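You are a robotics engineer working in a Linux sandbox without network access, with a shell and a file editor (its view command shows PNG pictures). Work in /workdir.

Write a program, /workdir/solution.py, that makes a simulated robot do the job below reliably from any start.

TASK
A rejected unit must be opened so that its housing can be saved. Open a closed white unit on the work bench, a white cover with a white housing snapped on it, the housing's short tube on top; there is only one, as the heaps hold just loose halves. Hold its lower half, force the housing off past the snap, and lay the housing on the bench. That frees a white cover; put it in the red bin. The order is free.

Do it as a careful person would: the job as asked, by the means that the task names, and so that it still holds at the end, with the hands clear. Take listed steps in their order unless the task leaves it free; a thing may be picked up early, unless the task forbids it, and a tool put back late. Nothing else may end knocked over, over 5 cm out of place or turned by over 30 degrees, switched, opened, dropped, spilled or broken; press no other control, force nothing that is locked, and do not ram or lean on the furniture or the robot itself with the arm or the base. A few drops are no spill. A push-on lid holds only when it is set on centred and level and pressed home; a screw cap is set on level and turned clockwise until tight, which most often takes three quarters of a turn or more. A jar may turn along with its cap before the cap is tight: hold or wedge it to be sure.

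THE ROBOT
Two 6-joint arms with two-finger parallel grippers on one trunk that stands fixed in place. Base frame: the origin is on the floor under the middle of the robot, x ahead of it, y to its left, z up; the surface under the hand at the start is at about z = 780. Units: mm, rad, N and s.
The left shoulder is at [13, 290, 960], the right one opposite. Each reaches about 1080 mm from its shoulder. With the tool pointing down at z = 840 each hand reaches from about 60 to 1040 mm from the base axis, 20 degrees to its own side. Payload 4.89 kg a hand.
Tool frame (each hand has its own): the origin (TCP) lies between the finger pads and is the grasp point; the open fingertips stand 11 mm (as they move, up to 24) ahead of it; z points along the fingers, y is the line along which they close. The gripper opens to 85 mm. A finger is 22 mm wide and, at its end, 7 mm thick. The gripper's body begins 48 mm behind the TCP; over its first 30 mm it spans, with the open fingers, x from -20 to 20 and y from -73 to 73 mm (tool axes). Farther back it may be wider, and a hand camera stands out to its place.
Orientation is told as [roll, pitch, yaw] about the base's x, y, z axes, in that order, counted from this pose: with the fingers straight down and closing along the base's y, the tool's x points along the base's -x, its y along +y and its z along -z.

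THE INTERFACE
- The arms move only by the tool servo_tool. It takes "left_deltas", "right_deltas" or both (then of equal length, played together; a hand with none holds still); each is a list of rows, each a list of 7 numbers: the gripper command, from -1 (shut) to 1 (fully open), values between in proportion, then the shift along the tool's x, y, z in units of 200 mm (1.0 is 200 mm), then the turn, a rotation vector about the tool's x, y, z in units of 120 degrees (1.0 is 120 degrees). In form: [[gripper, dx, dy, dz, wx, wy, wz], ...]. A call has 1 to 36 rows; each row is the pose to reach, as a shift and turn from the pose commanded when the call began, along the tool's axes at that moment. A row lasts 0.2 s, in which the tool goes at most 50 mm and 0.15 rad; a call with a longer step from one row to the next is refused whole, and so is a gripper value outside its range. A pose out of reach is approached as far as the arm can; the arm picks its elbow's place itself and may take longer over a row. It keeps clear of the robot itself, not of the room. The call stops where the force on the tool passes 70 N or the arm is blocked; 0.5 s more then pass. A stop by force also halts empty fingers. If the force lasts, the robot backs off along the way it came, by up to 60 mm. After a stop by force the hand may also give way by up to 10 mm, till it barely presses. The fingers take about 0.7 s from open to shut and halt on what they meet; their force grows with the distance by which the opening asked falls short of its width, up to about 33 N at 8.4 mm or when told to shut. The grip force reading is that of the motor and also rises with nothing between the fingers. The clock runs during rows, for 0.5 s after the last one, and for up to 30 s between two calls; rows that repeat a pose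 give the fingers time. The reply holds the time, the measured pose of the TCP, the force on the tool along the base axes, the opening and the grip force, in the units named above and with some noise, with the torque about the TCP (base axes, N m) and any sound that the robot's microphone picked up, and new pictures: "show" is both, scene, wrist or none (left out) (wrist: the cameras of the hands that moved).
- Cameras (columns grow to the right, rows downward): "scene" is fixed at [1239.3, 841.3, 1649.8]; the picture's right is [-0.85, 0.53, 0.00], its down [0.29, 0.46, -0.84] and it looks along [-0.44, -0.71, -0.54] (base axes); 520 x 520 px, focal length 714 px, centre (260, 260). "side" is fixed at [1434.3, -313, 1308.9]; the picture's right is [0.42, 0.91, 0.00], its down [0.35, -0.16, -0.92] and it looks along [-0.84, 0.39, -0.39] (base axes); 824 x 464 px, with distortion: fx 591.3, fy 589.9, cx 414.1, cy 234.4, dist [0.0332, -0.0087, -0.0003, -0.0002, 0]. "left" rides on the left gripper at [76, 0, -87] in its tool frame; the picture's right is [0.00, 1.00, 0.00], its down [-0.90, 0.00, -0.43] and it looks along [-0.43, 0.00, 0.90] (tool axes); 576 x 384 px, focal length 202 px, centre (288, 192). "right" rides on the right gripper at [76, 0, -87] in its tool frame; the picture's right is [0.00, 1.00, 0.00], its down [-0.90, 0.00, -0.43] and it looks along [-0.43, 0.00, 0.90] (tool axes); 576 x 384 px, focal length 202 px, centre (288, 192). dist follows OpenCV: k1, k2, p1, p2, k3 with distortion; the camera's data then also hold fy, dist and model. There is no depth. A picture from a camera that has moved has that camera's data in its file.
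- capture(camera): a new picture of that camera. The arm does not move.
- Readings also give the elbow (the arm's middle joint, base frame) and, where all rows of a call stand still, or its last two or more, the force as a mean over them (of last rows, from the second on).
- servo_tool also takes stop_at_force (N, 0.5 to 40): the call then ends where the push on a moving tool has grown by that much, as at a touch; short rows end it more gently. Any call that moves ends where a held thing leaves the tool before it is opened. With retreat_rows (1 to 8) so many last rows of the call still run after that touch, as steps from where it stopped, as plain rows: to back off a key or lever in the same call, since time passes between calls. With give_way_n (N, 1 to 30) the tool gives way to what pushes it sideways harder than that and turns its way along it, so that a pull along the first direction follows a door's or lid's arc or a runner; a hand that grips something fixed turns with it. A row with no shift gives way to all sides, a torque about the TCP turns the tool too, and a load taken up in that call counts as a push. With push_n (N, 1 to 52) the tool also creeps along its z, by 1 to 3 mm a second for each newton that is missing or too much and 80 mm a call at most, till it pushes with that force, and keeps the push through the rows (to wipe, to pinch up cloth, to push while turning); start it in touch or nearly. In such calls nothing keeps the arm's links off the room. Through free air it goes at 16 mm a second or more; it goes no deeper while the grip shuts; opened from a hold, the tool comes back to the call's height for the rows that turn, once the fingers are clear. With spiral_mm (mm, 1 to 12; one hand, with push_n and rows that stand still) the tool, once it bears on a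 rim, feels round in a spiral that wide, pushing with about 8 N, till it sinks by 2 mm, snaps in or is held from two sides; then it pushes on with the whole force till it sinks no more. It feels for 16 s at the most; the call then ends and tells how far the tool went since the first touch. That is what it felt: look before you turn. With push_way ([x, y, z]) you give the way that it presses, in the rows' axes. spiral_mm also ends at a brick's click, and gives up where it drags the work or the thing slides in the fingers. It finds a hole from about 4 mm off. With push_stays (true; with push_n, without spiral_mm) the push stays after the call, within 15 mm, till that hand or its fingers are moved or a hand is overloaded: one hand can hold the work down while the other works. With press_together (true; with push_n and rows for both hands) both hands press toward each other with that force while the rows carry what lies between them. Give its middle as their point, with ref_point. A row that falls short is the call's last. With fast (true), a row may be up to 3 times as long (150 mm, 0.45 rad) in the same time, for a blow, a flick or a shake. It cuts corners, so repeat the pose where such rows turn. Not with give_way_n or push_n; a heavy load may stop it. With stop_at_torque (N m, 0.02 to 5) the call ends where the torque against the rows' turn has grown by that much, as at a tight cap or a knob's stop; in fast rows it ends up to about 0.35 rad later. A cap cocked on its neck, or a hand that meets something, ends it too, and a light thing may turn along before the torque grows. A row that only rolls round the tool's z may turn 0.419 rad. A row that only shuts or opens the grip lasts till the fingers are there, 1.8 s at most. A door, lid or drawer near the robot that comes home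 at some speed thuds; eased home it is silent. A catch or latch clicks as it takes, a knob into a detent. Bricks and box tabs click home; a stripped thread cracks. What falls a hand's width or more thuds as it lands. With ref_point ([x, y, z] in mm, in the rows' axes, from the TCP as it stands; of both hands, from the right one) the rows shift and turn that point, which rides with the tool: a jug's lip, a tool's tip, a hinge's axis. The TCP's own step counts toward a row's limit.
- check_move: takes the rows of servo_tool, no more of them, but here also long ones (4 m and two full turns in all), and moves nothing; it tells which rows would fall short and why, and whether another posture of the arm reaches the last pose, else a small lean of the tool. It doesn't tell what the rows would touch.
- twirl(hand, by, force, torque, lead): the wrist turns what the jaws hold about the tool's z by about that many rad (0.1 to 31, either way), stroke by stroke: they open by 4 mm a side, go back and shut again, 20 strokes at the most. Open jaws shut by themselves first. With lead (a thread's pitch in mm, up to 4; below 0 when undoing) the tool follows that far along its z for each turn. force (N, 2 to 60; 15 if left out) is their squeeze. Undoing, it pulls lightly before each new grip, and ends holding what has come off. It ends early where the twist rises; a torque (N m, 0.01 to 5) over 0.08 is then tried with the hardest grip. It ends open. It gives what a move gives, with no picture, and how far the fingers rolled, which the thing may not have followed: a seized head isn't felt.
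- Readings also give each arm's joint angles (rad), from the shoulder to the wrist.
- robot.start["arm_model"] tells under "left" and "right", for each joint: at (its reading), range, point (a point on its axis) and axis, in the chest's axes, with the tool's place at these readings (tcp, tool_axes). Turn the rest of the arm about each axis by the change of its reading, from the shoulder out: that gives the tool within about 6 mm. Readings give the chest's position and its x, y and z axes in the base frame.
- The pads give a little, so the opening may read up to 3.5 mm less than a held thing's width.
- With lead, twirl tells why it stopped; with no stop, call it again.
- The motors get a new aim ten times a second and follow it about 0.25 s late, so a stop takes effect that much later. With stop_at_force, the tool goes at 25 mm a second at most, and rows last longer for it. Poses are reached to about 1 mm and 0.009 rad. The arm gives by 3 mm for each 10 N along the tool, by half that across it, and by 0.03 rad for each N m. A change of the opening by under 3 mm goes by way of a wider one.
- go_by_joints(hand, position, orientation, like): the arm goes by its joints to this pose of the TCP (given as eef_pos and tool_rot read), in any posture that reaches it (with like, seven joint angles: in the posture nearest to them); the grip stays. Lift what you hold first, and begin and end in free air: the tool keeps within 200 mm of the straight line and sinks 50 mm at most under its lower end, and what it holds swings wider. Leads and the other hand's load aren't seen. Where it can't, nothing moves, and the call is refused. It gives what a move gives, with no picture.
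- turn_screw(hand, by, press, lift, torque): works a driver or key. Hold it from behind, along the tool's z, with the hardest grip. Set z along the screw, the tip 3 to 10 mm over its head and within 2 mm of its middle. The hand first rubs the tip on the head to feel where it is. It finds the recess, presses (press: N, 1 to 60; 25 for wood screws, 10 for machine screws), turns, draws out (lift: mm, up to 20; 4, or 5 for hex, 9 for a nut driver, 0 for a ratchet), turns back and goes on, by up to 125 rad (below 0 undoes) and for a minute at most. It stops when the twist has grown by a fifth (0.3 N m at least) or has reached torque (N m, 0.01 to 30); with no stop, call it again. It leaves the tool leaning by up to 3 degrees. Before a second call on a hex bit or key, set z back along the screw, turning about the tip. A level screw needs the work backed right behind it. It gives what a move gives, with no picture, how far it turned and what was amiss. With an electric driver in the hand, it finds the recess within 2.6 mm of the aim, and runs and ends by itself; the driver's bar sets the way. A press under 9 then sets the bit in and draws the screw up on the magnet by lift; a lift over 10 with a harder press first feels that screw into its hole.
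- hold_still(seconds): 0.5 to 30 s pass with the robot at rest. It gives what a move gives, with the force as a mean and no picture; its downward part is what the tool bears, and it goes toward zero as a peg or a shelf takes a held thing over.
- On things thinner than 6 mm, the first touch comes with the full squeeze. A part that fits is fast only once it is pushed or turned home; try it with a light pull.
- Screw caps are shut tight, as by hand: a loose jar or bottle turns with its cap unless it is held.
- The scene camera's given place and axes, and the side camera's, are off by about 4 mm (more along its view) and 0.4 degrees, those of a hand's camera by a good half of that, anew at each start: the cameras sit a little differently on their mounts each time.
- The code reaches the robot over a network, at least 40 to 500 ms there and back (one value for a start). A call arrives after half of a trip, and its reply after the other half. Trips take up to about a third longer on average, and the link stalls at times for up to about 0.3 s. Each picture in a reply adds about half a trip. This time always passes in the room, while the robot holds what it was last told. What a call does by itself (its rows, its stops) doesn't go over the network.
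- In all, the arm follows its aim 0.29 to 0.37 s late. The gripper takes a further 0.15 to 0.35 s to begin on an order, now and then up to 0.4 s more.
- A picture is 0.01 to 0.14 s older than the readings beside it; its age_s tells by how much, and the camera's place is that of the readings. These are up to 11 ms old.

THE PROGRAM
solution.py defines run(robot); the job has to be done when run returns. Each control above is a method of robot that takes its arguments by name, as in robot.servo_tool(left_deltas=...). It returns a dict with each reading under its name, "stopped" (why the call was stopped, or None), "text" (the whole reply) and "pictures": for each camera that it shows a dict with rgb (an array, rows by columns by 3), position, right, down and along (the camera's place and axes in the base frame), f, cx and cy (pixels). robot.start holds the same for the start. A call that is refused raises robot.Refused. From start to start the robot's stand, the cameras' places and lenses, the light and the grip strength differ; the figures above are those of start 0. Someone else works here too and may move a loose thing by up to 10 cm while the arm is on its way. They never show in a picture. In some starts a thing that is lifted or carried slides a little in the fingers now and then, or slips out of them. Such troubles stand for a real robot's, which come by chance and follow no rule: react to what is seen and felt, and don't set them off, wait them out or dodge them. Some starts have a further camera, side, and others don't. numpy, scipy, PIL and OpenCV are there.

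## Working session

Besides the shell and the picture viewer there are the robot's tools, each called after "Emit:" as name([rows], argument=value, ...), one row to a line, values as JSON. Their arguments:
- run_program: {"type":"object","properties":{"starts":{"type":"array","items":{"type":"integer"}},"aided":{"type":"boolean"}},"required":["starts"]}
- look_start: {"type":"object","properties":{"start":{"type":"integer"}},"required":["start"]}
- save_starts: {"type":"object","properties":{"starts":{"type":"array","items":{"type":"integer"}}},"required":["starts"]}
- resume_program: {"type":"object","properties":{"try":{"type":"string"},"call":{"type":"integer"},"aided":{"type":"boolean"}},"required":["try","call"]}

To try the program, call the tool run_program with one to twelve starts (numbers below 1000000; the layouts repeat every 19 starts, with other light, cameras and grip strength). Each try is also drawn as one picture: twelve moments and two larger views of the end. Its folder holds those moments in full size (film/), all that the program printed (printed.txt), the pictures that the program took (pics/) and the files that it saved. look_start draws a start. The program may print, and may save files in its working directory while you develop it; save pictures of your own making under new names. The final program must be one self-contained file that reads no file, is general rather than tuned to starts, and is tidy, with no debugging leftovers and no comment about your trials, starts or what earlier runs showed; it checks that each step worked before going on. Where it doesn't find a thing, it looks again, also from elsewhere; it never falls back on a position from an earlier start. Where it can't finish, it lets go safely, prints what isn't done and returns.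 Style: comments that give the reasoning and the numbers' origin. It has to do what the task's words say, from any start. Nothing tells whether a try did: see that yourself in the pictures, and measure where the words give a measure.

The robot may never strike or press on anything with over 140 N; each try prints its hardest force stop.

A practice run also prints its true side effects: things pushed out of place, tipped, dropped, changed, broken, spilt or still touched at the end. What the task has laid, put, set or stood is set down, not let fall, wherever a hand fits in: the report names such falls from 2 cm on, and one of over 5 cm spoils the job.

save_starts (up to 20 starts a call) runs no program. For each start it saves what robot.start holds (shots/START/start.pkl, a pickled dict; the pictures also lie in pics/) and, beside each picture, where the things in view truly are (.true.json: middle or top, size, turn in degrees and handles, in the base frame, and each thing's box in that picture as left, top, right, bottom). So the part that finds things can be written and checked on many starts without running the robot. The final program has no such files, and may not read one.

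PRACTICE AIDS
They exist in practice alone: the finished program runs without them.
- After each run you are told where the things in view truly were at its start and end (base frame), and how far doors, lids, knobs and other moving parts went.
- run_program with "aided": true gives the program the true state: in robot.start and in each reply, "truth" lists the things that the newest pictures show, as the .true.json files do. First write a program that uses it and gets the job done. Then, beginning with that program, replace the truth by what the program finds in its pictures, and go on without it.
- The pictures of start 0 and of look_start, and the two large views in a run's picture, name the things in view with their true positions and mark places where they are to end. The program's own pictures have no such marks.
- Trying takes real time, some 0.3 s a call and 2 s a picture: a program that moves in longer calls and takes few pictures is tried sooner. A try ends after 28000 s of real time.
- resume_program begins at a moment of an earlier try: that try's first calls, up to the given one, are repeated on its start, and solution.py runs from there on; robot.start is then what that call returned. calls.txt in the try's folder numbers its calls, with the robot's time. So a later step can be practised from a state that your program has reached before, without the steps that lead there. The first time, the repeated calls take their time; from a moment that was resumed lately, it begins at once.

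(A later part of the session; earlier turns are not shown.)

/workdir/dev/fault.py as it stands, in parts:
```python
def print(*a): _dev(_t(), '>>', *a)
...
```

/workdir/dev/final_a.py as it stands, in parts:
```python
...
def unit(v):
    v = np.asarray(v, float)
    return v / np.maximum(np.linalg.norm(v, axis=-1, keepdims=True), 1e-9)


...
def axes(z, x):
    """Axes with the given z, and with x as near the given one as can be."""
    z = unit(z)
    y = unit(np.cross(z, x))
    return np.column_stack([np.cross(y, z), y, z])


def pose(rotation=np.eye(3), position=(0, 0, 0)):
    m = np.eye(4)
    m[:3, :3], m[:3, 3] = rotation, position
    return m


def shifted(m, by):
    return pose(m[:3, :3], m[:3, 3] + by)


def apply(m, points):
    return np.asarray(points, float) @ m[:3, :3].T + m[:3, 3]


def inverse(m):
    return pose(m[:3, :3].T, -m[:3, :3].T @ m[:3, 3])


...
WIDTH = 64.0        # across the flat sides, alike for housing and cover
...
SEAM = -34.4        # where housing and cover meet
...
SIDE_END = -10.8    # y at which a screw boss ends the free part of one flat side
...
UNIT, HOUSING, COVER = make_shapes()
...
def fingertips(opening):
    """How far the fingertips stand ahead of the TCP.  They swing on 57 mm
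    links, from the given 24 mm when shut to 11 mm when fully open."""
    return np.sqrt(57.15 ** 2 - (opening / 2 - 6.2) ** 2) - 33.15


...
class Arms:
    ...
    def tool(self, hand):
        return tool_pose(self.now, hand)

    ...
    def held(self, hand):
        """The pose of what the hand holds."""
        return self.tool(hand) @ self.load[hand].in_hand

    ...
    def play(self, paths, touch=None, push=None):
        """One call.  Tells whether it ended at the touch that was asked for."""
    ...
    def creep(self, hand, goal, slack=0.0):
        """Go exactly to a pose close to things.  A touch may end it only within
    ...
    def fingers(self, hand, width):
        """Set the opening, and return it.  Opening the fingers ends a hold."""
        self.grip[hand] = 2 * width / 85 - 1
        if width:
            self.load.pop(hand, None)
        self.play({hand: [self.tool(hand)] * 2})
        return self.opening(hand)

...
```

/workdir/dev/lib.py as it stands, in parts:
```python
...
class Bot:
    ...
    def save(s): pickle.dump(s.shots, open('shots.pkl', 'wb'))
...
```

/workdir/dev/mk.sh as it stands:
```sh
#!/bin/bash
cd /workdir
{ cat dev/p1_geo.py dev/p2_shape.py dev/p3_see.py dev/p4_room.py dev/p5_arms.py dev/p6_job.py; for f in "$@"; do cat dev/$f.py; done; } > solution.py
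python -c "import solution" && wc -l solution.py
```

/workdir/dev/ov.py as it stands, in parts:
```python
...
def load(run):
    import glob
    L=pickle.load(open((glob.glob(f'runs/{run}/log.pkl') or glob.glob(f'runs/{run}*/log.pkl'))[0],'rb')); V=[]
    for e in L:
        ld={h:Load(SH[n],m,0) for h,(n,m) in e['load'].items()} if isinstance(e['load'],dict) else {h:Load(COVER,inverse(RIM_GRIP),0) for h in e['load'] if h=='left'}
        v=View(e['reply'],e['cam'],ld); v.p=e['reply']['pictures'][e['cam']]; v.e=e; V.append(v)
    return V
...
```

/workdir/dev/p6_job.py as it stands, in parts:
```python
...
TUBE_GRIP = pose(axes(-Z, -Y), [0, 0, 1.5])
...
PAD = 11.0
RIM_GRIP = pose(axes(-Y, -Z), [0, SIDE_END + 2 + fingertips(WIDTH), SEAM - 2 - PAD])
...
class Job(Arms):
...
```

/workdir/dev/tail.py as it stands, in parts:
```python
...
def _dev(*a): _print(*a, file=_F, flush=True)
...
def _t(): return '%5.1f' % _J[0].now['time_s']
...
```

Emit:
run_program(starts=[110,113,31], aided=true)

```text
start 110: the program ran to its end; ended at 70 s after 33 calls; force stops 0; side effects: belt cover is still touched; belt housing is still touched; picture: runs/036_start110/film.png
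truly, at the start (base frame, mm): plastic cover middle [541.0, -157.0, 789.0], turned -89.0 degrees; reject bin middle [850.0, 115.0, 842.0], turned -90.0 degrees; spray bottle trigger middle [720.0, -353.0, 1005.0], turned to -0.0 degrees (shut 0.0, open 20.0); plastic housing middle [545.0, -147.0, 814.0], turned -89.0 degrees; spray bottle middle [720.0, -390.0, 915.0], turned -90.0 degrees; plastic cover middle [755.0, 367.0, 805.0], turned -71.0 degrees; plastic cover middle [800.0, 366.0, 809.0], turned -25.0 degrees; plastic cover middle [831.0, 435.0, 854.0], turned 115.0 degrees; plastic cover middle [774.0, 431.0, 802.0], turned -127.0 degrees; ink pad middle [729.0, -250.0, 784.0], turned -90.0 degrees
truly, at the end (base frame, mm): plastic cover middle [527.0, 10.0, 833.0], turned -90.0 degrees; reject bin middle [850.0, 115.0, 842.0], turned -90.0 degrees; plastic housing middle [527.0, -16.0, 866.0], turned -90.0 degrees; empty tape core middle [680.0, 0.0, 785.0], turned -90.0 degrees; lot card middle [735.0, -105.0, 781.0], turned -87.0 degrees; rubber stamp middle [800.0, -10.0, 819.0], turned -90.0 degrees; ink pad middle [729.0, -250.0, 784.0], turned -90.0 degrees; ink pad lid middle [803.0, -250.0, 783.0], turned to -0.0 degrees (shut 180.0, open 0.0); spray bottle trigger middle [720.0, -353.0, 1005.0], turned to -0.0 degrees (shut 0.0, open 20.0); spray bottle middle [720.0, -390.0, 915.0], turned -90.0 degrees; plastic cover middle [755.0, 367.0, 805.0], turned -71.0 degrees; open plastic bag middle [897.0, 255.0, 794.0]; plastic cover middle [800.0, 366.0, 809.0], turned -25.0 degrees
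truly, parts that move: spray bottle trigger turns from 0 (shut) to 20 (open) degrees: -0 at the start, -0 to -0 on the way, -0 at the end; ink pad lid turns from 180 (shut) to 0 (open) degrees: -0 at the start, -0 to -0 on the way, -0 at the end

start 113: the program ran to its end; ended at 123 s after 69 calls; force stops 0; side effects: belt cover is still touched; belt housing is still touched; picture: runs/036_start113/film.png
truly, at the start (base frame, mm): plastic cover middle [541.0, -157.0, 789.0], turned -89.0 degrees; reject bin middle [850.0, 115.0, 842.0], turned -90.0 degrees; spray bottle trigger middle [720.0, -353.0, 1005.0], turned to -0.0 degrees (shut 0.0, open 20.0); plastic housing middle [545.0, -147.0, 814.0], turned -89.0 degrees; spray bottle middle [720.0, -390.0, 915.0], turned -90.0 degrees; plastic cover middle [755.0, 367.0, 805.0], turned -71.0 degrees; ink pad middle [729.0, -250.0, 784.0], turned -90.0 degrees; plastic cover middle [800.0, 366.0, 809.0], turned -25.0 degrees; plastic cover middle [831.0, 435.0, 854.0], turned 115.0 degrees; plastic cover middle [774.0, 431.0, 802.0], turned -127.0 degrees; black pawl middle [829.0, 257.0, 782.0], turned -14.0 degrees; lot card middle [735.0, -105.0, 781.0], turned -87.0 degrees; black pawl middle [836.0, 283.0, 786.0], turned -158.0 degrees; black pawl middle [835.0, 271.0, 784.0], turned -79.0 degrees; black pawl middle [844.0, 259.0, 786.0], turned -135.0 degrees; empty tape core middle [680.0, 0.0, 785.0], turned -90.0 degrees
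truly, at the end (base frame, mm): plastic cover middle [484.0, 11.0, 830.0], turned -89.0 degrees; reject bin middle [850.0, 115.0, 842.0], turned -90.0 degrees; plastic housing middle [482.0, -20.0, 872.0], turned -89.0 degrees; empty tape core middle [680.0, 0.0, 785.0], turned -90.0 degrees; lot card middle [735.0, -105.0, 781.0], turned -87.0 degrees; rubber stamp middle [800.0, -10.0, 819.0], turned -90.0 degrees; ink pad middle [729.0, -250.0, 784.0], turned -90.0 degrees; ink pad lid middle [803.0, -250.0, 783.0], turned to -0.0 degrees (shut 180.0, open 0.0); black pawl middle [829.0, 257.0, 782.0], turned -14.0 degrees; spray bottle trigger middle [720.0, -353.0, 1005.0], turned to -0.0 degrees (shut 0.0, open 20.0); black pawl middle [835.0, 271.0, 784.0], turned -79.0 degrees; black pawl middle [844.0, 259.0, 786.0], turned -135.0 degrees; spray bottle middle [720.0, -390.0, 915.0], turned -90.0 degrees; plastic cover middle [755.0, 367.0, 805.0], turned -71.0 degrees; black pawl middle [836.0, 283.0, 786.0], turned -158.0 degrees; black pawl middle [848.0, 275.0, 782.0], turned -97.0 degrees
truly, parts that move: spray bottle trigger turns from 0 (shut) to 20 (open) degrees: -0 at the start, -0 to -0 on the way, -0 at the end; ink pad lid turns from 180 (shut) to 0 (open) degrees: -0 at the start, -0 to -0 on the way, -0 at the end
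Setback: the unit sits badly in the fingers; taking it afresh

start 31: the program ran to its end; ended at 54 s after 32 calls; force stops 0; side effects: belt cover is still touched; belt housing is still touched; picture: runs/036_start31/film.png
truly, at the start (base frame, mm): plastic cover middle [591.0, -157.0, 789.0], turned -89.0 degrees; reject bin middle [900.0, 115.0, 842.0], turned -90.0 degrees; spray bottle trigger middle [770.0, -354.0, 1005.0], turned to -0.0 degrees (shut 0.0, open 20.0); plastic housing middle [595.0, -147.0, 814.0], turned -89.0 degrees
truly, at the end (base frame, mm): plastic cover middle [576.0, 14.0, 831.0], turned -90.0 degrees; reject bin middle [900.0, 115.0, 842.0], turned -90.0 degrees; plastic housing middle [574.0, -17.0, 871.0], turned -90.0 degrees; empty tape core middle [730.0, 0.0, 785.0], turned -90.0 degrees; lot card middle [785.0, -105.0, 781.0], turned -87.0 degrees; rubber stamp middle [850.0, -10.0, 819.0], turned -90.0 degrees; ink pad middle [779.0, -250.0, 784.0], turned -90.0 degrees; ink pad lid middle [853.0, -250.0, 783.0], turned to -0.0 degrees (shut 180.0, open 0.0); spray bottle trigger middle [770.0, -354.0, 1005.0], turned to -0.0 degrees (shut 0.0, open 20.0); plastic cover middle [805.0, 367.0, 805.0], turned -71.0 degrees; spray bottle middle [770.0, -390.0, 915.0], turned -90.0 degrees; plastic cover middle [850.0, 366.0, 809.0], turned -25.0 degrees; open plastic bag middle [947.0, 255.0, 794.0]
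truly, parts that move: spray bottle trigger turns from 0 (shut) to 20 (open) degrees: -0 at the start, -0 to -0 on the way, -0 at the end; ink pad lid turns from 180 (shut) to 0 (open) degrees: -0 at the start, -0 to -0 on the way, -0 at the end
```

```bash
cd /workdir; for s in 110 113 31; do echo "== $s"; grep -E ' F |miss|>>|lost' runs/036_start$s/dev.txt | cut -c1-170 | head -12; done; grep -n "def fingertips" -A8 dev/p3_see.py dev/p4_room.py; grep -n "def hand_points" -A16 dev/p4_room.py dev/p3_see.py
```

```text
== 110
 64.5 miss 2.3 tcp [  0.1   8.9 -47.7]
 64.5 start F [0.6 0.3 0.2] rel [ 0.1 -1.3  0.4] 64.1 25.8 20.8 None
 66.2 pull F [-0.6 -0.9  5.9] rel [ 0.3 -1.7  0.4] 64.1 25.8 20.5 None
 67.8 pull F [-1.  -0.9 11.4] rel [ 0.1 -1.9  0.5] 64.1 25.8 20.8 None
 69.4 tug F [-0.1  0.7  2.3] rel [-0.5 -1.8 25.1] 64.1 25.8 20.3 pop
== 113
 59.9 >> Setback: the unit sits badly in the fingers; taking it afresh
118.5 miss 5.5 tcp [  0.6   9.2 -47.5]
118.5 start F [0.5 0.3 0.3] rel [ 0.5 -2.7  0.3] 63.9 25.5 21.0 None
119.8 pull F [-0.9  0.9  5.2] rel [ 1.1 -2.7  0.4] 63.9 25.5 20.8 None
121.1 pull F [-2.2 -0.3 12.4] rel [ 0.8 -2.7  0.5] 63.9 25.5 21.0 None
122.4 tug F [ 0.5  0.3 -0.3] rel [-0.3 -2.  25.3] 63.9 25.5 21.0 pop
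== 31
 50.6 miss -0.2 tcp [  0.1   9.9 -47.1]
 50.6 start F [-0.7  0.5  0.3] rel [ 0.4 -0.9  1.2] 64.3 25.6 22.4 None
 51.9 pull F [-1.8 -0.3  5.8] rel [ 0.7 -1.1  1.2] 64.3 25.6 22.7 None
 53.1 pull F [-2.3 -0.9 10.6] rel [ 0.4 -1.1  1.3] 64.3 25.6 23.0 None
 54.4 tug F [ 0.2 -0.  -0.4] rel [-0.6 -0.2 24.6] 64.3 25.6 22.9 pop
dev/p3_see.py:3:def fingertips(opening):
dev/p3_see.py-4-    """How far the fingertips stand ahead of the TCP.  They swing on 57 mm
dev/p3_see.py-5-    links, from the given 24 mm when shut to 11 mm when fully open."""
dev/p3_see.py-6-    return np.sqrt(57.15 ** 2 - (opening / 2 - 6.2) ** 2) - 33.15
dev/p3_see.py-7-
dev/p3_see.py-8-
dev/p3_see.py-9-def hand_boxes(opening):
dev/p3_see.py-10-    """Boxes round the pads, the finger links and the body, in the tool frame."""
dev/p3_see.py-11-    w, tip = opening / 2, fingertips(opening)
dev/p3_see.py:21:def hand_points(opening):
dev/p3_see.py-22-    """Points all over the hand, with the camera, a 28 mm block behind its
dev/p3_see.py-23-    lens, and the box that stands out on the other side."""
dev/p3_see.py-24-    boxes = np.concatenate([hand_boxes(opening), [([-56, -18, -118], [-35, 18, -78])]])
dev/p3_see.py-25-    camera = apply(pose(turn(Y, -25.5), [76, 0, -87]), grid([-14, 0, 14], [-18, 0, 18], [-28, -14, 0]))
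dev/p3_see.py-26-    return np.vstack([grid(*np.linspace(low, high, 6).T) for low, high in boxes] + [camera])
dev/p3_see.py-27-
dev/p3_see.py-28-
dev/p3_see.py-29-def tool_pose(reply, hand):
dev/p3_see.py-30-    rotation = Rotation.from_euler("xyz", reply[hand + "_tool_rot"]).as_matrix() @ DOWN
dev/p3_see.py-31-    return pose(rotation, reply[hand + "_eef_pos"])
dev/p3_see.py-32-
dev/p3_see.py-33-
dev/p3_see.py-34-def sample(image, pixels):
dev/p3_see.py-35-    flat = np.ascontiguousarray(pixels, np.float32).reshape(-1, pixels.shape[-2], 2)
dev/p3_see.py-36-    out = cv2.remap(image, flat, None, cv2.INTER_LINEAR)
dev/p3_see.py-37-    return out.reshape(pixels.shape[:-1] + image.shape[2:])
```

```bash
cd /workdir; sed -n '/pop/,$p' runs/033_start46/dev.txt | cut -c1-220; cat runs/033_start46/printed.txt | head -20; tail -32 runs/033_start46/calls.txt | cut -c1-200; sed -n 9,20p dev/p3_see.py; ls runs/033_start46/pics runs/033_start46/film
```

```text
 58.5  step R [ 0.7  1.1 -1.8] L [-0.8 -1.4  1.6] T [ 0. -1. -1.] open 64.2 25.7 grip 21.0 d [ -3.  -53.2  37.5] pop
 58.5 pull pop True
 61.8 search housing v[6] 0.62 [533.  -40.6 895.3] n[ -1.8 -75.1  66. ] u[99.9  1.   3.8]
 61.8 check_hold right True off [ 2.1 -1.6 -2.5] rot [ 0.8 -3.6 -2.1]
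 69.7 pushed [534.3 112.8 853.9] [0.9, 0.3, 0.4]
 69.7 lower_onto right True 3.5
 73.3 search housing v[7] 0.68 [ 532.2 -108.2  817.5] n[ -0.5  -1.1 100. ] u[100.    0.4   0.5]
 73.3 search housing v[7] 0.68 [ 532.1 -108.1  817.5] n[ -0.8  -1.  100. ] u[100.    0.4   0.8]
 73.3 search cover v[7] 0.49 [ 532.5 -108.8  826.5] n[  0.2  -1.8 100. ] u[100.    0.5  -0.2]
 81.7 find_bin v[8] [847.4 115.8] 1.6
 83.9 plan_bin [  0.    0.  160.6] [  0.   24.  160.6] z[ 33.7  17.4 -92.5] x[-5.9 98.5 16.3]
 87.6 search cover v[9] 0.39 [630.   61.4 916.8] n[ 11.3 -97.3 -20. ] u[93.2  3.4 36. ]
 87.6 check_hold left False off [0.  0.6 0.1] rot [-0.2 -0.  -0.3]
 87.6 find_bin v[9] [850.  113.4] -0.0
 87.6 plan_bin [  0.    0.  160.6] [  0.   24.  160.6] z[ 33.7  17.4 -92.5] x[-5.9 98.5 16.3]
 92.3 lost {'cover': array([752.9, 111.1, 926.2])} stopped in row 9 (left hand): the held thing left the tool; the commanded pose is now the measured one
 92.3 >> Setback: the cover slipped out of the left hand
 97.3 find_bin v[10] [851.9 113. ] -0.0
 97.3 white_in_bin 5476
 99.3 find_bin v[11] [853.7 112.2] 1.1
 99.3 white_in_bin 4340
101.2 find_bin v[12] [853.7 112.1] 0.0
101.2 white_in_bin 4928
105.3 >> Done: housing on the bench, cover in the red bin.
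time 105.3
Setback: the cover slipped out of the left hand
Done: housing on the bench, cover in the red bin.
37 61.8 s servo_tool
38 61.8 s capture
39 65.1 s servo_tool
40 68.0 s servo_tool
41 69.7 s servo_tool
42 71.4 s servo_tool
43 73.3 s servo_tool
44 73.5 s capture
45 76.2 s check_move
46 78.0 s servo_tool
47 81.7 s servo_tool
48 81.8 s capture
49 82.4 s check_move
50 83.9 s servo_tool
51 84.9 s check_move
52 87.6 s servo_tool
53 87.7 s capture
54 90.0 s check_move
55 92.3 s servo_tool
56 92.4 s check_move
57 93.7 s servo_tool
58 95.7 s servo_tool
59 95.8 s check_move
60 97.3 s servo_tool
61 97.4 s capture
62 98.0 s check_move
63 99.3 s servo_tool
64 99.4 s capture
65 99.9 s check_move
66 101.2 s servo_tool
67 101.3 s capture
68 105.3 s servo_tool
def hand_boxes(opening):
    """Boxes round the pads, the finger links and the body, in the tool frame."""
    w, tip = opening / 2, fingertips(opening)
    boxes = [([-38, -38, -200], [38, 38, -78]), ([-20, -40, -78], [20, 40, -48])]
    for s in (-1, 1):
        boxes += [([-12, s * (w - 1), -40], [12, s * (w + 9), tip + 1]),
                  ([-9, s * (w + 5), -40], [9, s * (w + 15), tip - 4]),
                  ([-20, s * min(w, 12), -78], [20, s * 73, tip - 56]),
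                  ([-15, s * w, -60], [15, s * (w + 25), tip - 36])]
    return np.array(boxes, float)


runs/033_start46/film:
00_0s.png
01_16s.png
02_23s.png
03_35s.png
04_42s.png
05_53s.png
06_59s.png
07_71s.png
08_78s.png
09_90s.png
10_96s.png
11_105s.png

runs/033_start46/pics:
000_left.json
000_left.png
000_right.json
000_right.png
000_scene.json
000_scene.png
000_side.json
000_side.png
002_left.json
002_left.png
003_right.json
003_right.png
008_right.json
008_right.png
012_right.json
012_right.png
026_left.json
026_left.png
027_right.json
027_right.png
047_right.json
047_right.png
055_right.json
055_right.png
060_right.json
060_right.png
066_left.json
066_left.png
076_left.json
076_left.png
079_left.json
079_left.png
083_left.json
083_left.png
```

```bash
cd /workdir; python -c "
from PIL import Image
a=Image.open('runs/033_start46/pics/066_left.png').resize((1152,768),Image.LANCZOS)
a.save('v/z.png')"; ls runs/032_start46/pics
```

```text
000_left.json
000_left.png
000_right.json
000_right.png
000_scene.json
000_scene.png
000_side.json
000_side.png
002_left.json
002_left.png
003_right.json
003_right.png
008_right.json
008_right.png
012_right.json
012_right.png
027_left.json
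027_left.png
028_right.json
028_right.png
050_right.json
050_right.png
058_right.json
058_right.png
063_right.json
063_right.png
069_left.json
069_left.png
079_left.json
079_left.png
082_left.json
082_left.png
086_left.json
086_left.png
```

View /workdir/v/z.png

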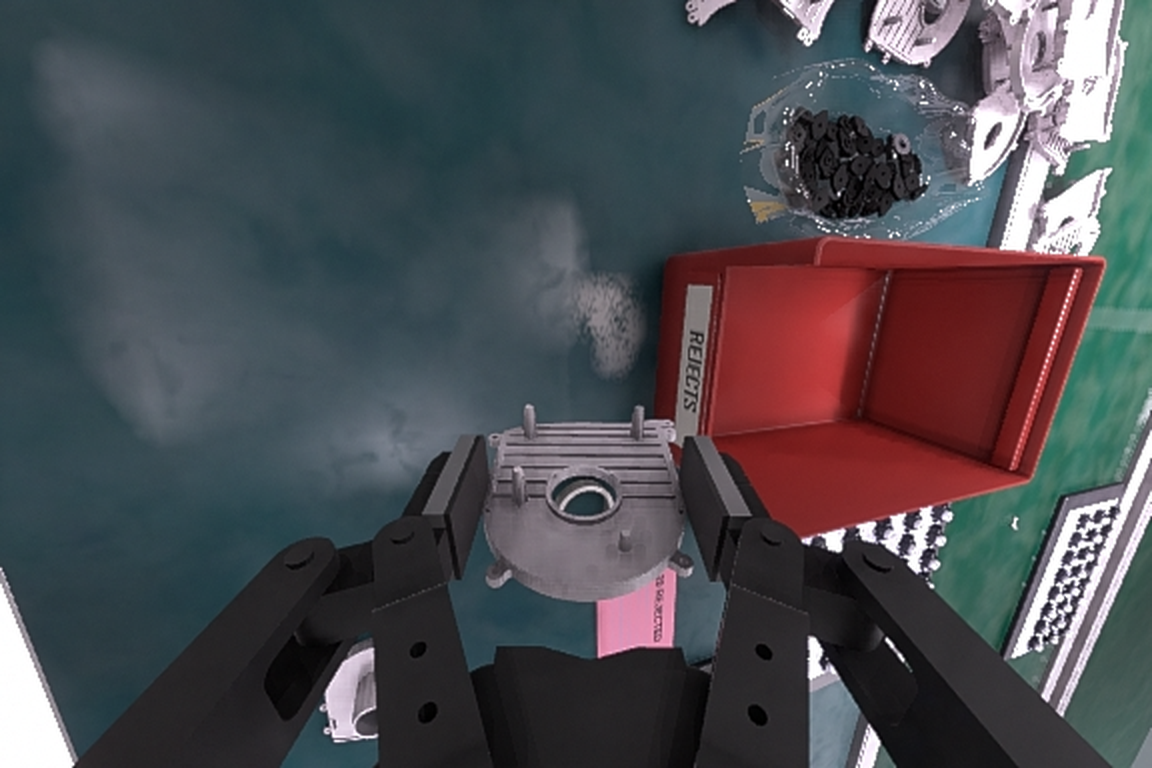

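```bash
cd /workdir; ls runs/021_start*/ | head -30; cat dev/chaos.py | head -60; grep -rl "let fall\|dropped" runs/*/*.txt runs/*/*.json 2>/dev/null | head; grep -n "BIN_" dev/p4_room.py | head
```

```text
runs/021_start0/:
calls.txt
dev.txt
film
film.png
log.pkl
pics
printed.txt
solution.py

runs/021_start12/:
calls.txt
dev.txt
film
film.png
log.pkl
pics
printed.txt
solution.py

runs/021_start15/:
calls.txt
dev.txt
film
film.png
log.pkl
pics
printed.txt
solution.py


def print(*a): _dev(_t(), '>>', *a)
_QUOTA = dict(QUOTA); _rng = np.random.default_rng(); _pl3 = Arms.play; _left = {}
def _chaos(self, paths, touch=None, push=None):
    for h, poses in paths.items():
        ld = self.load.get(h)
        if ld is None or push or len(paths) > 1 or _QUOTA.get(ld.shape.name, 0) <= 0: continue
        if ld.shape is not COVER and 'left' in self.load and gap(self.tool('left'), self.tool('right'))[0] < 70: continue
        if id(ld) not in _left: _left[id(ld)] = [_rng.uniform(*{'cover': (60, 380), 'unit': (30, 220), 'housing': (20, 170)}[ld.shape.name]), ld]
        last = self.tool(h)
        for k, p in enumerate(poses):
            _left[id(ld)][0] -= gap(last, p)[0]; last = p
            if _left[id(ld)][0] < 0:
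                _QUOTA[ld.shape.name] -= 1
                rows = self.rows(h, (list(poses) + [poses[-1]] * 3)[:k + 3])
                for r in rows[k:]: r[0] = 2 * (ld.opening + 8) / 85 - 1
                self.now = self.robot.servo_tool(**{h + '_deltas': rows})
                self.lost[ld.shape] = apply(self.held(h), ld.shape.middle); del self.load[h]
                _dev(_t(), 'DROP', ld.shape.name, self.lost[ld.shape])
                raise Slip('forced')
    return _pl3(self, paths, touch, push)
Arms.play = _chaos
111:BIN_TOP = np.array([114.0, 73.0, 123.0])    # half length, half width and height of the rim
112:BIN_FOOT = np.array([110.0, 68.0, 0.0])
113:BIN_INSIDE = np.array([107.0, 66.0, 5.0])   # likewise of the floor
114:BIN_LIP = 69.0      # the front wall is this low
115:BIN_BAR = 88.0      # x at which a stacking bar crosses it
122:    corners = np.vstack([grid([-1, 1], [-1, 1], [1]) * size for size in (BIN_TOP, BIN_FOOT)])
133:        points = view.eye + rays * ((BENCH + BIN_TOP[2] / 2 - view.eye[2]) / np.minimum(rays[:, 2:], -0.05))
163:    front = np.maximum(z - BIN_LIP, BIN_INSIDE[0] + x)
164:    others = np.maximum(z - BIN_TOP[2], np.minimum(BIN_BAR - x, BIN_INSIDE[1] - np.abs(y)))
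171:    over_lip = np.minimum(z - BIN_LIP, BIN_INSIDE[1] - 6 - np.abs(y))
```

```bash
cd /workdir; for d in runs/02[2-9]_* runs/03[0-3]_*; do if [ -f $d/dev.txt ]; then grep -H " lost " $d/dev.txt | sed 's/stopped in row/row/; s/the held thing left the tool; the commanded pose is now the measured one/L/; s/runs\///; s/\/dev.txt//; s/array//g' | cut -c1-130; fi; done | head -70
```

```text
022_start1:148.8 lost {'housing': ([ 572.3, -115.2,  806.6]), 'cover': ([883.9, 113.9, 907.7])} row 13 (left hand): L
022_start2:121.8 lost {'housing': ([ 511.8, -115.7,  826.9]), 'cover': ([743.6, 112.7, 903.9])} row 8 (left hand): L
022_start2:260.5 lost {'cover': ([843.9, 128.5, 792.5]), 'housing': ([ 517.1, -158.3,  826.3])} None
022_start3:175.0 lost {'housing': ([ 571.6, -111.9,  807.3]), 'cover': ([959.3, 142.1, 867.9])} row 5 (left hand): L
022_start5:246.5 lost {'cover': ([865.9, 152.6, 824.3]), 'housing': ([ 519.4, -219.9,  827.9])} None
023_start1:121.8 lost {'cover': ([909.8, 139.3, 906.4])} row 3 (left hand): L
023_start3:117.5 lost {'cover': ([883.9, 111.1, 906.4])} row 11 (left hand): L
023_start5:135.1 lost {'cover': ([863.9, 150.8, 833.8])} row 8 (left hand): L
023_start6: 35.6 lost {'unit': ([632.2,   5.5, 848. ])} row 10 (right hand): L
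023_start6:155.9 lost {'cover': ([959.5, 116.4, 904.4])} row 13 (left hand): L
023_start8:104.5 lost {'cover': ([530.6,  97.1, 841.9])} row 6 (left hand): L
023_start8:175.1 lost {'cover': ([708.1, 110.2, 881.1])} row 7 (left hand): L
023_start8:232.5 lost {'cover': ([806.2, 108.2, 884.6])} row 12 (left hand): L
023_start9:139.5 lost {'unit': ([579.4, -19.9, 872.3])} None
023_start9:144.5 lost {'unit': ([578. ,  89.6, 857.1])} row 6 (left hand): L
025_start1: 35.9 lost {'unit': ([578.9,   4.1, 849.4])} None
025_start1: 37.1 lost {'unit': ([578.9,   4.1, 849.4])} row 1 (right hand): L
025_start2: 87.2 lost {'cover': ([606.4,  99.1, 896.4])} row 14 (left hand): L
027_start1:118.6 lost {'cover': ([680.5, 106.4, 915.9])} row 16 (left hand): L
027_start1:164.0 lost {'cover': ([701.9, 172.7, 871.3])} row 4 (left hand): L
027_start2: 29.0 lost {'unit': ([527.1,   5.7, 845.6])} None
027_start2: 29.9 lost {'unit': ([527.1,   5.7, 845.6])} row 1 (right hand): L
027_start3:250.1 lost {'cover': ([689.3,  96.7, 892.8])} row 13 (left hand): L
027_start5: 36.1 lost {'unit': ([532.5, -33.1, 843.4])} row 8 (right hand): L
027_start5:118.5 lost {'cover': ([517.9,  13.9, 831.1])} row 3 (left hand): L
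027_start5:159.4 lost {'cover': ([503.4,   9.6, 828.8])} None
027_start5:197.8 lost {'cover': ([501.3,   9.3, 830.1])} row 3 (left hand): L
027_start5:752.6 lost {'cover': ([709.2, 103.4, 898.8])} row 8 (left hand): L
028_start10: 90.0 lost {'cover': ([569.8, 101.1, 885.1])} row 3 (left hand): L
028_start10:135.5 lost {'cover': ([790.9, 114. , 885.7])} row 8 (left hand): L
028_start10:189.6 lost {'cover': ([686.4, 130. , 868.5])} row 1 (left hand): L
028_start26: 63.4 lost {'cover': ([579.7,  97.8, 839.3])} row 6 (left hand): L
028_start30: 64.1 lost {'cover': ([519.7,  97.4, 841. ])} row 6 (left hand): L
028_start5: 59.8 lost {'unit': ([528.6,   0.5, 835.9])} None
028_start5: 61.0 lost {'unit': ([528.6,   0.5, 835.9])} row 1 (right hand): L
028_start5:184.3 lost {'cover': ([815.9, 124.7, 906.1])} row 12 (left hand): L
029_start30: 84.5 lost {'cover': ([520.1,  96.8, 883. ])} row 1 (left hand): L
029_start30:287.6 lost {'cover': ([838.9, 126.8, 885.6])} row 3 (left hand): L
033_start112: 87.8 lost {'cover': ([587.6, 102.1, 913.8])} row 7 (left hand): L
033_start112:131.0 lost {'cover': ([852.5, 119. , 902.3])} row 13 (left hand): L
033_start113:381.3 lost {'cover': ([468.5,  99.6, 842. ])} row 6 (left hand): L
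033_start113:446.4 lost {'cover': ([845.1, 130.2, 896. ])} row 2 (left hand): L
033_start114: 90.2 lost {'cover': ([730.5, 106.9, 923.6])} row 11 (left hand): L
033_start114:129.0 lost {'cover': ([940. , 115.1, 899.7])} row 12 (left hand): L
033_start46: 92.3 lost {'cover': ([752.9, 111.1, 926.2])} row 9 (left hand): L
```

```bash
cd /workdir; cat > dev/exp4.py <<'EOF'


BODY_GRIP = pose(axes(-Z, -Y), [0, SIDE_END + 2 + PAD, SEAM + 3.5 + fingertips(WIDTH)])
def _pull(self, n):
    at = self.held("left")
    R = at[:3, :3].T
    def log(tag):
        s = self.now
        rel = inverse(self.tool("left") @ inverse(RIM_GRIP)) @ self.tool("right") @ inverse(BODY_GRIP)
        _dev(_t(), tag, 'F', -R @ s.get('right_mean force', s['right_ft_force']), 'rel', rel[:3, 3], s['left_opening'], s['right_opening'], s['left_grip_force'], s.get('heard'))
    self.fingers("right", 80); log('open')
    self.creep("right", at @ BODY_GRIP); log('crept')
    self.fingers("right", 0); log('shut')
    for k in range(16):
        if self.heard_pop: break
        self.play({"right": [shifted(self.tool("right"), (4 if k < 2 else 1) * n)] * 3}); log('pull')
    self.fingers = lambda *a: 0
    self.lost[UNIT] = 0
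    raise SystemExit
Job.pull = _pull
EOF
dev/mk.sh tail exp4
```

```text
1373 solution.py
```

Emit:
run_program(starts=[110,113,31,46], aided=true)

```text
start 110: the program ran to its end; ended at 316 s after 153 calls; force stops 0; side effects: belt cover is still touched; belt housing is still touched; picture: runs/037_start110/film.png
truly, at the start (base frame, mm): plastic cover middle [541.0, -157.0, 789.0], turned -89.0 degrees; reject bin middle [850.0, 115.0, 842.0], turned -90.0 degrees; spray bottle trigger middle [720.0, -353.0, 1005.0], turned to -0.0 degrees (shut 0.0, open 20.0); plastic housing middle [545.0, -147.0, 814.0], turned -89.0 degrees; spray bottle middle [720.0, -390.0, 915.0], turned -90.0 degrees; plastic cover middle [755.0, 367.0, 805.0], turned -71.0 degrees; plastic cover middle [800.0, 366.0, 809.0], turned -25.0 degrees; plastic cover middle [831.0, 435.0, 854.0], turned 115.0 degrees; plastic cover middle [774.0, 431.0, 802.0], turned -127.0 degrees; ink pad middle [729.0, -250.0, 784.0], turned -90.0 degrees
truly, at the end (base frame, mm): plastic cover middle [509.0, 13.0, 833.0], turned -89.0 degrees; reject bin middle [850.0, 115.0, 842.0], turned -90.0 degrees; plastic housing middle [508.0, -10.0, 865.0], turned -89.0 degrees; empty tape core middle [680.0, 0.0, 785.0], turned -90.0 degrees; lot card middle [735.0, -105.0, 781.0], turned -87.0 degrees; rubber stamp middle [800.0, -10.0, 819.0], turned -90.0 degrees; ink pad middle [729.0, -250.0, 784.0], turned -90.0 degrees; ink pad lid middle [803.0, -250.0, 783.0], turned to -0.0 degrees (shut 180.0, open 0.0); plastic cover middle [755.0, 367.0, 805.0], turned -71.0 degrees; spray bottle trigger middle [720.0, -353.0, 1005.0], turned to -0.0 degrees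 (shut 0.0, open 20.0); spray bottle middle [720.0, -390.0, 915.0], turned -90.0 degrees; plastic cover middle [800.0, 366.0, 809.0], turned -25.0 degrees
truly, parts that move: spray bottle trigger turns from 0 (shut) to 20 (open) degrees: -0 at the start, -0 to -0 on the way, -0 at the end; ink pad lid turns from 180 (shut) to 0 (open) degrees: -0 at the start, -0 to -0 on the way, -0 at the end; top bench drawer unit drawer slides from 0 (shut) to 455 (open) mm: 0 at the start, 0 to 0 on the way, 0 at the end
Setback: the cover slipped out of the left hand
Setback: the cover slipped out of the left hand

start 113: the program ran to its end; ended at 148 s after 85 calls; force stops 0; side effects: belt cover is still touched; belt housing is still touched; picture: runs/037_start113/film.png
truly, at the start (base frame, mm): plastic cover middle [541.0, -157.0, 789.0], turned -89.0 degrees; reject bin middle [850.0, 115.0, 842.0], turned -90.0 degrees; spray bottle trigger middle [720.0, -353.0, 1005.0], turned to -0.0 degrees (shut 0.0, open 20.0); plastic housing middle [545.0, -147.0, 814.0], turned -89.0 degrees; spray bottle middle [720.0, -390.0, 915.0], turned -90.0 degrees; plastic cover middle [755.0, 367.0, 805.0], turned -71.0 degrees; ink pad middle [729.0, -250.0, 784.0], turned -90.0 degrees; plastic cover middle [800.0, 366.0, 809.0], turned -25.0 degrees; plastic cover middle [831.0, 435.0, 854.0], turned 115.0 degrees; plastic cover middle [774.0, 431.0, 802.0], turned -127.0 degrees; black pawl middle [829.0, 257.0, 782.0], turned -14.0 degrees; lot card middle [735.0, -105.0, 781.0], turned -87.0 degrees; black pawl middle [836.0, 283.0, 786.0], turned -158.0 degrees; black pawl middle [835.0, 271.0, 784.0], turned -79.0 degrees; black pawl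 middle [844.0, 259.0, 786.0], turned -135.0 degrees; empty tape core middle [680.0, 0.0, 785.0], turned -90.0 degrees
truly, at the end (base frame, mm): plastic cover middle [518.0, 12.0, 830.0], turned -89.0 degrees; reject bin middle [850.0, 115.0, 842.0], turned -90.0 degrees; plastic housing middle [518.0, -12.0, 862.0], turned -89.0 degrees; empty tape core middle [680.0, 0.0, 785.0], turned -90.0 degrees; lot card middle [735.0, -105.0, 781.0], turned -87.0 degrees; rubber stamp middle [800.0, -10.0, 819.0], turned -90.0 degrees; ink pad middle [729.0, -250.0, 784.0], turned -90.0 degrees; ink pad lid middle [803.0, -250.0, 783.0], turned to -0.0 degrees (shut 180.0, open 0.0); black pawl middle [829.0, 257.0, 782.0], turned -14.0 degrees; black pawl middle [844.0, 259.0, 786.0], turned -135.0 degrees; black pawl middle [835.0, 271.0, 784.0], turned -79.0 degrees; black pawl middle [836.0, 283.0, 786.0], turned -158.0 degrees; plastic cover middle [755.0, 367.0, 805.0], turned -71.0 degrees; black pawl middle [848.0, 275.0, 782.0], turned -97.0 degrees; black pawl middle [864.0, 257.0, 786.0], turned -82.0 degrees; black pawl middle [851.0, 280.0, 786.0], turned 66.0 degrees
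truly, parts that move: spray bottle trigger turns from 0 (shut) to 20 (open) degrees: -0 at the start, -0 to -0 on the way, -0 at the end; ink pad lid turns from 180 (shut) to 0 (open) degrees: -0 at the start, -0 to -0 on the way, -0 at the end
Setback: the cover slipped out of the left hand

start 31: the program ran to its end; ended at 139 s after 82 calls; force stops 0; side effects: belt cover is still touched; belt housing is still touched; picture: runs/037_start31/film.png
truly, at the start (base frame, mm): plastic cover middle [591.0, -157.0, 789.0], turned -89.0 degrees; reject bin middle [900.0, 115.0, 842.0], turned -90.0 degrees; spray bottle trigger middle [770.0, -354.0, 1005.0], turned to -0.0 degrees (shut 0.0, open 20.0); plastic housing middle [595.0, -147.0, 814.0], turned -89.0 degrees
truly, at the end (base frame, mm): plastic cover middle [581.0, 13.0, 831.0], turned -89.0 degrees; reject bin middle [900.0, 115.0, 842.0], turned -90.0 degrees; plastic housing middle [580.0, -11.0, 864.0], turned -89.0 degrees; empty tape core middle [730.0, 0.0, 785.0], turned -90.0 degrees; lot card middle [785.0, -105.0, 781.0], turned -87.0 degrees; rubber stamp middle [850.0, -10.0, 819.0], turned -90.0 degrees; ink pad middle [779.0, -250.0, 784.0], turned -90.0 degrees; ink pad lid middle [853.0, -250.0, 783.0], turned to -0.0 degrees (shut 180.0, open 0.0); plastic cover middle [805.0, 367.0, 805.0], turned -71.0 degrees; spray bottle trigger middle [770.0, -354.0, 1005.0], turned to -0.0 degrees (shut 0.0, open 20.0); spray bottle middle [770.0, -390.0, 915.0], turned -90.0 degrees; open plastic bag middle [947.0, 255.0, 794.0]; plastic cover middle [850.0, 366.0, 809.0], turned -25.0 degrees
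truly, parts that move: spray bottle trigger turns from 0 (shut) to 20 (open) degrees: -0 at the start, -0 to -0 on the way, -0 at the end; ink pad lid turns from 180 (shut) to 0 (open) degrees: -0 at the start, -0 to -0 on the way, -0 at the end
Setback: the cover slipped out of the left hand

start 46: the program ran to its end; ended at 160 s after 95 calls; force stops 0; side effects: belt cover is still touched; belt housing is still touched; picture: runs/037_start46/film.png
truly, at the start (base frame, mm): plastic cover middle [541.0, -157.0, 789.0], turned -89.0 degrees; reject bin middle [850.0, 115.0, 842.0], turned -90.0 degrees; spray bottle trigger middle [720.0, -353.0, 1005.0], turned to -0.0 degrees (shut 0.0, open 20.0); plastic housing middle [545.0, -147.0, 814.0], turned -89.0 degrees; spray bottle middle [720.0, -390.0, 915.0], turned -90.0 degrees; ink pad middle [729.0, -250.0, 784.0], turned -90.0 degrees
truly, at the end (base frame, mm): plastic cover middle [519.0, 12.0, 833.0], turned -91.0 degrees; reject bin middle [850.0, 115.0, 842.0], turned -90.0 degrees; plastic housing middle [519.0, -11.0, 866.0], turned -91.0 degrees; empty tape core middle [680.0, 0.0, 785.0], turned -90.0 degrees; lot card middle [735.0, -105.0, 781.0], turned -87.0 degrees; rubber stamp middle [800.0, -10.0, 819.0], turned -90.0 degrees; ink pad middle [729.0, -250.0, 784.0], turned -90.0 degrees; ink pad lid middle [803.0, -250.0, 783.0], turned to -0.0 degrees (shut 180.0, open 0.0); black pawl middle [829.0, 257.0, 782.0], turned -14.0 degrees; black pawl middle [840.0, 245.0, 788.0], turned -120.0 degrees; black pawl middle [851.0, 235.0, 786.0], turned -125.0 degrees; black pawl middle [844.0, 259.0, 786.0], turned -135.0 degrees; black pawl middle [835.0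, 271.0, 784.0], turned -79.0 degrees; black pawl middle [863.0, 231.0, 785.0], turned -113.0 degrees; black pawl middle [853.0, 248.0, 782.0], turned 84.0 degrees; black pawl middle [836.0, 283.0, 786.0], turned -158.0 degrees
truly, parts that move: spray bottle trigger turns from 0 (shut) to 20 (open) degrees: -0 at the start, -0 to -0 on the way, -0 at the end; ink pad lid turns from 180 (shut) to 0 (open) degrees: -0 at the start, -0 to -0 on the way, -0 at the end
Setback: the cover slipped out of the left hand
```

```bash
cd /workdir; for s in 110 113 31 46; do echo "== $s"; grep -E ' F |miss|>>|lost' runs/037_start$s/dev.txt | cut -c1-170 | head -22; done
```

```text
== 110
 67.5 miss 0.6 tcp [ -0.2   9.1 -46.6]
 69.5 open F [-0.1 -0.1  0. ] rel [ 0.1 -2.6 13.1] 64.3 80.1 21.2 None
 74.2 crept F [-0.4 -0.3  0.3] rel [ 0.7  1.1 -0. ] 64.3 80.1 20.7 None
 77.0 shut F [ 0.3 -0.1 -0.2] rel [ 0.4  0.6 -0.3] 64.3 63.9 20.6 None
 78.6 pull F [0.4 0.1 5.1] rel [ 0.3  0.1 -0.4] 64.3 63.9 20.8 None
 80.3 pull F [-0.1 -1.  10.6] rel [ 0.2 -0.4 -0.4] 64.3 63.9 20.6 None
 81.9 pull F [-0.1 -2.7 12.9] rel [ 0.2 -0.5 -0.1] 64.3 63.9 20.3 None
 83.6 pull F [-0.4 -2.3 14.6] rel [ 0.2 -0.5  0. ] 64.3 63.9 20.9 None
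 85.2 pull F [-2.1 -1.8 15.7] rel [ 0.2 -0.5  0.2] 64.3 63.9 20.7 None
 86.9 pull F [-1.4 -2.5 15.9] rel [ 0.3 -0.9  1.4] 64.3 63.9 20.6 None
 88.5 pull F [-1.4 -1.3 16.3] rel [ 0.5 -0.7  2.1] 64.3 63.9 20.9 None
 90.2 pull F [-1.  -0.6 16. ] rel [ 0.2 -1.   2.8] 64.3 63.9 20.8 None
 91.8 pull F [-1.2 -0.6 15.8] rel [ 0.5 -0.9  3.6] 64.3 63.9 19.5 None
 93.5 pull F [-1.  -0.9 15.9] rel [ 0.3 -1.2  4.3] 64.3 63.9 20.4 None
 94.9 lost {'cover': array([528.1,  11.6, 835.7])} stopped in row 3 (left hand): the held thing left the tool; the commanded pose is now the measured one
 97.1 >> Setback: the cover slipped out of the left hand
174.1 miss 1.1 tcp [ -0.2   9.2 -47.6]
176.2 open F [-0.   0.1 -0.1] rel [ 0.2 -3.1 14.8] 63.9 80.0 20.3 None
179.5 crept F [1.5 0.1 0.4] rel [ 0.2 -0.4  0. ] 63.9 80.0 20.4 None
182.0 shut F [-0.  -0.1 -0.2] rel [ 0.2 -0.4  0. ] 63.9 63.9 21.0 None
183.7 pull F [0.1 0.1 5. ] rel [ 0.2 -0.7  0.2] 63.9 63.9 20.4 None
185.3 pull F [-0.6  0.2 10.2] rel [ 0.1 -0.8  0.3] 63.9 63.9 21.0 None
== 113
 52.2 miss 5.4 tcp [  0.9  10.  -47.8]
 54.3 open F [ 0.4  0.2 -0.1] rel [ 0.9 -6.2 15.5] 63.8 80.1 20.8 None
 55.9 crept F [-0.9 -0.3 -1. ] rel [-1.2 -1.   0.5] 63.8 80.1 21.0 None
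 58.0 shut F [-2.4  0.1 -0.5] rel [ 0.2 -0.9  0.8] 63.8 64.0 21.0 None
 59.4 pull F [-2.2 -0.4  3.9] rel [ 0.2 -0.9  1.4] 63.8 64.0 20.7 None
 60.7 pull F [-2.4 -1.1  9.5] rel [-0.1 -1.2  1.2] 63.8 64.0 21.2 None
 62.3 pull F [-2.7 -1.3 10.7] rel [-0.  -1.3  1.4] 63.8 64.0 21.1 None
 64.3 lost {'cover': array([515. ,  12.2, 829.2])} stopped in row 3 (left hand): the held thing left the tool; the commanded pose is now the measured one
 66.2 >> Setback: the cover slipped out of the left hand
132.3 miss 5.4 tcp [  0.8   9.4 -47.7]
134.3 open F [0.9 0.2 0. ] rel [ 2.6 -4.5 16.7] 64.2 79.9 20.7 None
138.1 crept F [ 0.3 -0.6  0.1] rel [ 0.2 -0.2 -0.2] 64.2 79.9 20.3 None
140.4 shut F [-0.1 -0.1 -0. ] rel [ 0.4 -0.2 -0.1] 64.2 63.7 20.5 None
141.7 pull F [ 0.1 -0.1  6.1] rel [-0.  -0.1  0.2] 64.2 63.7 20.5 None
143.0 pull F [-1.6 -0.6 11.6] rel [ 0.2 -0.7 -0.2] 64.2 63.7 20.9 None
144.3 pull F [-1.  -0.7 12.4] rel [ 0.3 -0.7 -0.2] 64.2 63.7 20.6 None
145.7 pull F [-1.3 -1.  14.5] rel [ 0.1 -0.7  0.3] 64.2 63.7 21.0 None
147.0 pull F [-1.5 -1.  15.8] rel [ 0.1 -0.7  0.3] 64.2 63.7 20.9 None
148.3 pull F [-0.1  0.4  0.2] rel [ 0.  -0.8 12.6] 64.2 63.7 20.5 pop
== 31
 49.0 miss 0.6 tcp [ -0.6   9.  -47.6]
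 50.8 open F [0.1 0.2 0.1] rel [ 0.8 -2.9 16.1] 64.1 80.5 22.5 None
 53.3 crept F [0.2 0.3 0.6] rel [0.9 0.2 0.1] 64.1 80.5 22.8 None
 55.6 shut F [ 0.2 -0.  -0.2] rel [ 0.5 -0.1  0.4] 64.1 63.9 22.9 None
 56.8 pull F [-0.9 -1.2  4.9] rel [ 0.2 -0.2  0.2] 64.1 63.9 22.8 None
 58.9 lost {'cover': array([573.8,  12.4, 830.2])} stopped in row 3 (left hand): the held thing left the tool; the commanded pose is now the measured one
 60.7 >> Setback: the cover slipped out of the left hand
122.3 miss 0.4 tcp [ -0.2   9.2 -47.2]
124.1 open F [-0.1  0.1 -0. ] rel [ 0.2 -3.1 14.6] 63.9 80.5 22.1 None
127.7 crept F [-0.2 -0.1 -0.6] rel [ 0.7  0.9 -0.5] 63.9 80.5 22.6 None
129.9 shut F [-0.2 -0.1  0. ] rel [ 0.1  0.4 -0.8] 63.9 64.0 22.5 None
131.1 pull F [-0.3  0.1  5. ] rel [ 0.   0.3 -0.9] 63.9 64.0 22.6 None
132.4 pull F [-0.7 -0.2 11. ] rel [ 0.2  0.1 -1.1] 63.9 64.0 23.0 None
133.6 pull F [-3.  -0.1 12.2] rel [ 0.1  0.  -1.1] 63.9 64.0 22.5 None
134.8 pull F [-2.6 -0.3 14.9] rel [ 0.2 -0.1 -0.8] 63.9 64.0 22.8 None
136.1 pull F [-1.3 -1.5 15.9] rel [ 0.3 -0.1 -0.6] 63.9 64.0 23.0 None
137.3 pull F [-1.3 -1.2 16. ] rel [ 0.3 -0.1 -0.6] 63.9 64.0 22.4 None
138.6 pull F [-0.  -0.1  0.2] rel [-0.2  0.7 13.1] 63.9 64.0 22.2 pop
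== 46
 56.8 miss -0.5 tcp [ -0.3   9.1 -46.5]
 58.7 open F [-0.8  0.4  0. ] rel [-2.1 -1.2 13.7] 64.0 80.3 20.3 None
 61.4 crept F [ 0.1 -0.6 -0. ] rel [-0.3  0.7 -1. ] 64.0 80.3 21.0 None
 63.8 shut F [-0.5  0.  -0.2] rel [ 0.1  0.8 -0.8] 64.0 64.1 20.8 None
 65.1 pull F [-1.7  0.8  5.3] rel [ 0.1  0.6 -0.4] 64.0 64.1 20.6 None
 66.4 pull F [-2.8  0.1 11. ] rel [ 0.2  0.5 -0.6] 64.0 64.1 20.9 None
 67.7 pull F [-2.9 -0.2 12.2] rel [ 0.2  0.4 -0.5] 64.0 64.1 21.1 None
 69.0 pull F [-3.4  0.1 13.9] rel [-0.1 -0.1 -0.3] 64.0 64.1 20.5 None
 70.4 pull F [-3.9 -0.6 15.5] rel [-0.  -0.2  0.2] 64.0 64.1 21.1 None
 71.7 pull F [-4.3  0.3 15.7] rel [-0.4 -0.1  1.7] 64.0 64.1 20.7 None
 73.0 pull F [-4.5 -0.3 15.3] rel [-0.2 -0.3  2.6] 64.0 64.1 20.6 None
 74.3 pull F [-4.7  1.4 14.7] rel [-0.2 -0.1  3.1] 64.0 64.1 20.2 None
 75.7 pull F [-4.4 -0.1 15.1] rel [-0.2 -0.1  3.8] 64.0 64.1 20.1 None
 77.1 lost {'cover': array([526.8,  11.4, 831.6])} stopped in row 3 (left hand): the held thing left the tool; the commanded pose is now the measured one
 79.2 >> Setback: the cover slipped out of the left hand
142.8 miss 0.3 tcp [ -0.4   9.  -47.9]
144.7 open F [-0.5 -0.   0.1] rel [-1.7 -5.3 15.2] 63.9 80.5 21.0 None
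147.4 crept F [ 0.1 -0.3 -0.2] rel [-0.5  0.2  0.3] 63.9 80.5 20.7 None
149.8 shut F [ 0.2 -0.6 -0.8] rel [-0.1  0.   0.5] 63.9 64.2 20.8 None
151.1 pull F [-0.8 -1.4  3.2] rel [-0.2 -0.   0.5] 63.9 64.2 20.5 None
152.4 pull F [-2.2 -2.3  9.7] rel [ 0.2 -0.4  0.7] 63.9 64.2 20.8 None
153.8 pull F [-1.5 -3.1 10.9] rel [ 0.2 -0.4  0.8] 63.9 64.2 21.0 None
```

```bash
cd /workdir; cat > dev/exp5.py <<'EOF'


def _pull(self, n):
    at = self.held("left")
    R = at[:3, :3].T
    def log(tag):
        s = self.now
        rel = inverse(self.tool("left") @ inverse(RIM_GRIP)) @ self.tool("right") @ inverse(TUBE_GRIP)
        _dev(_t(), tag, 'F', -R @ s.get('right_mean force', s['right_ft_force']), 'rel', rel[:3, 3], s['left_opening'], s['right_opening'], s['left_grip_force'], s['right_grip_force'], s.get('heard'))
    def truth(tag):
        c = self.robot.capture(camera='left')
        for t in c['truth']:
            m = np.array(t.get('middle', t.get('top')))
            if np.linalg.norm(m - self.tool('left')[:3, 3]) < 100:
                h = 'left' if 'cover' in t['name'] else 'right'
                _dev(_t(), tag, ' F ', t['name'], apply(inverse(self.tool(h)), m))
    log('start'); truth('before')
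    way = unit(R.T @ [0, INCLINE, 1])
    for k in range(SLOW):
        if self.heard_pop: break
        self.play({"right": [shifted(self.tool("right"), (4 if k < 2 else 1) * way)] * 3}); log('pull')
    if TUG and not self.heard_pop:
        self.play({"right": [shifted(self.tool("right"), TUG * way)] * 3}); log('tug')
    truth('after')
    self.fingers = lambda *a: 0
    raise SystemExit
Job.pull = _pull
EOF
python - <<'EOF'
import pickle,glob
L=pickle.load(open('/workdir/runs/037_start31/log.pkl','rb'))
print(L[3]['reply']['truth'][:2])
EOF
echo 'INCLINE, SLOW, TUG = 0.25, 10, 0' > dev/v1.py; dev/mk.sh tail exp5 v1
```

```text
[{'name': 'plastic cover', 'centre': [575.0, 13.0, 830.0], 'size': [81.0, 76.0, 19.0], 'yaw': -90.0, 'tilt': 44, 'foot_top_z': [795.0, 866.0]}, {'name': 'reject bin', 'centre': [900.0, 115.0, 842.0], 'size': [150.0, 235.0, 125.0], 'yaw': -90.0, 'tilt': 0, 'foot_top_z': [780.0, 905.0], 'handles': [[786.0, 115.0, 845.0]]}]
1381 solution.py
```

```bash
cd /workdir; sed -i "s/t.get('middle', t.get('top'))/t.get('centre', [0,0,0])/" dev/exp5.py; dev/mk.sh tail exp5 v1
```

```text
1381 solution.py
```

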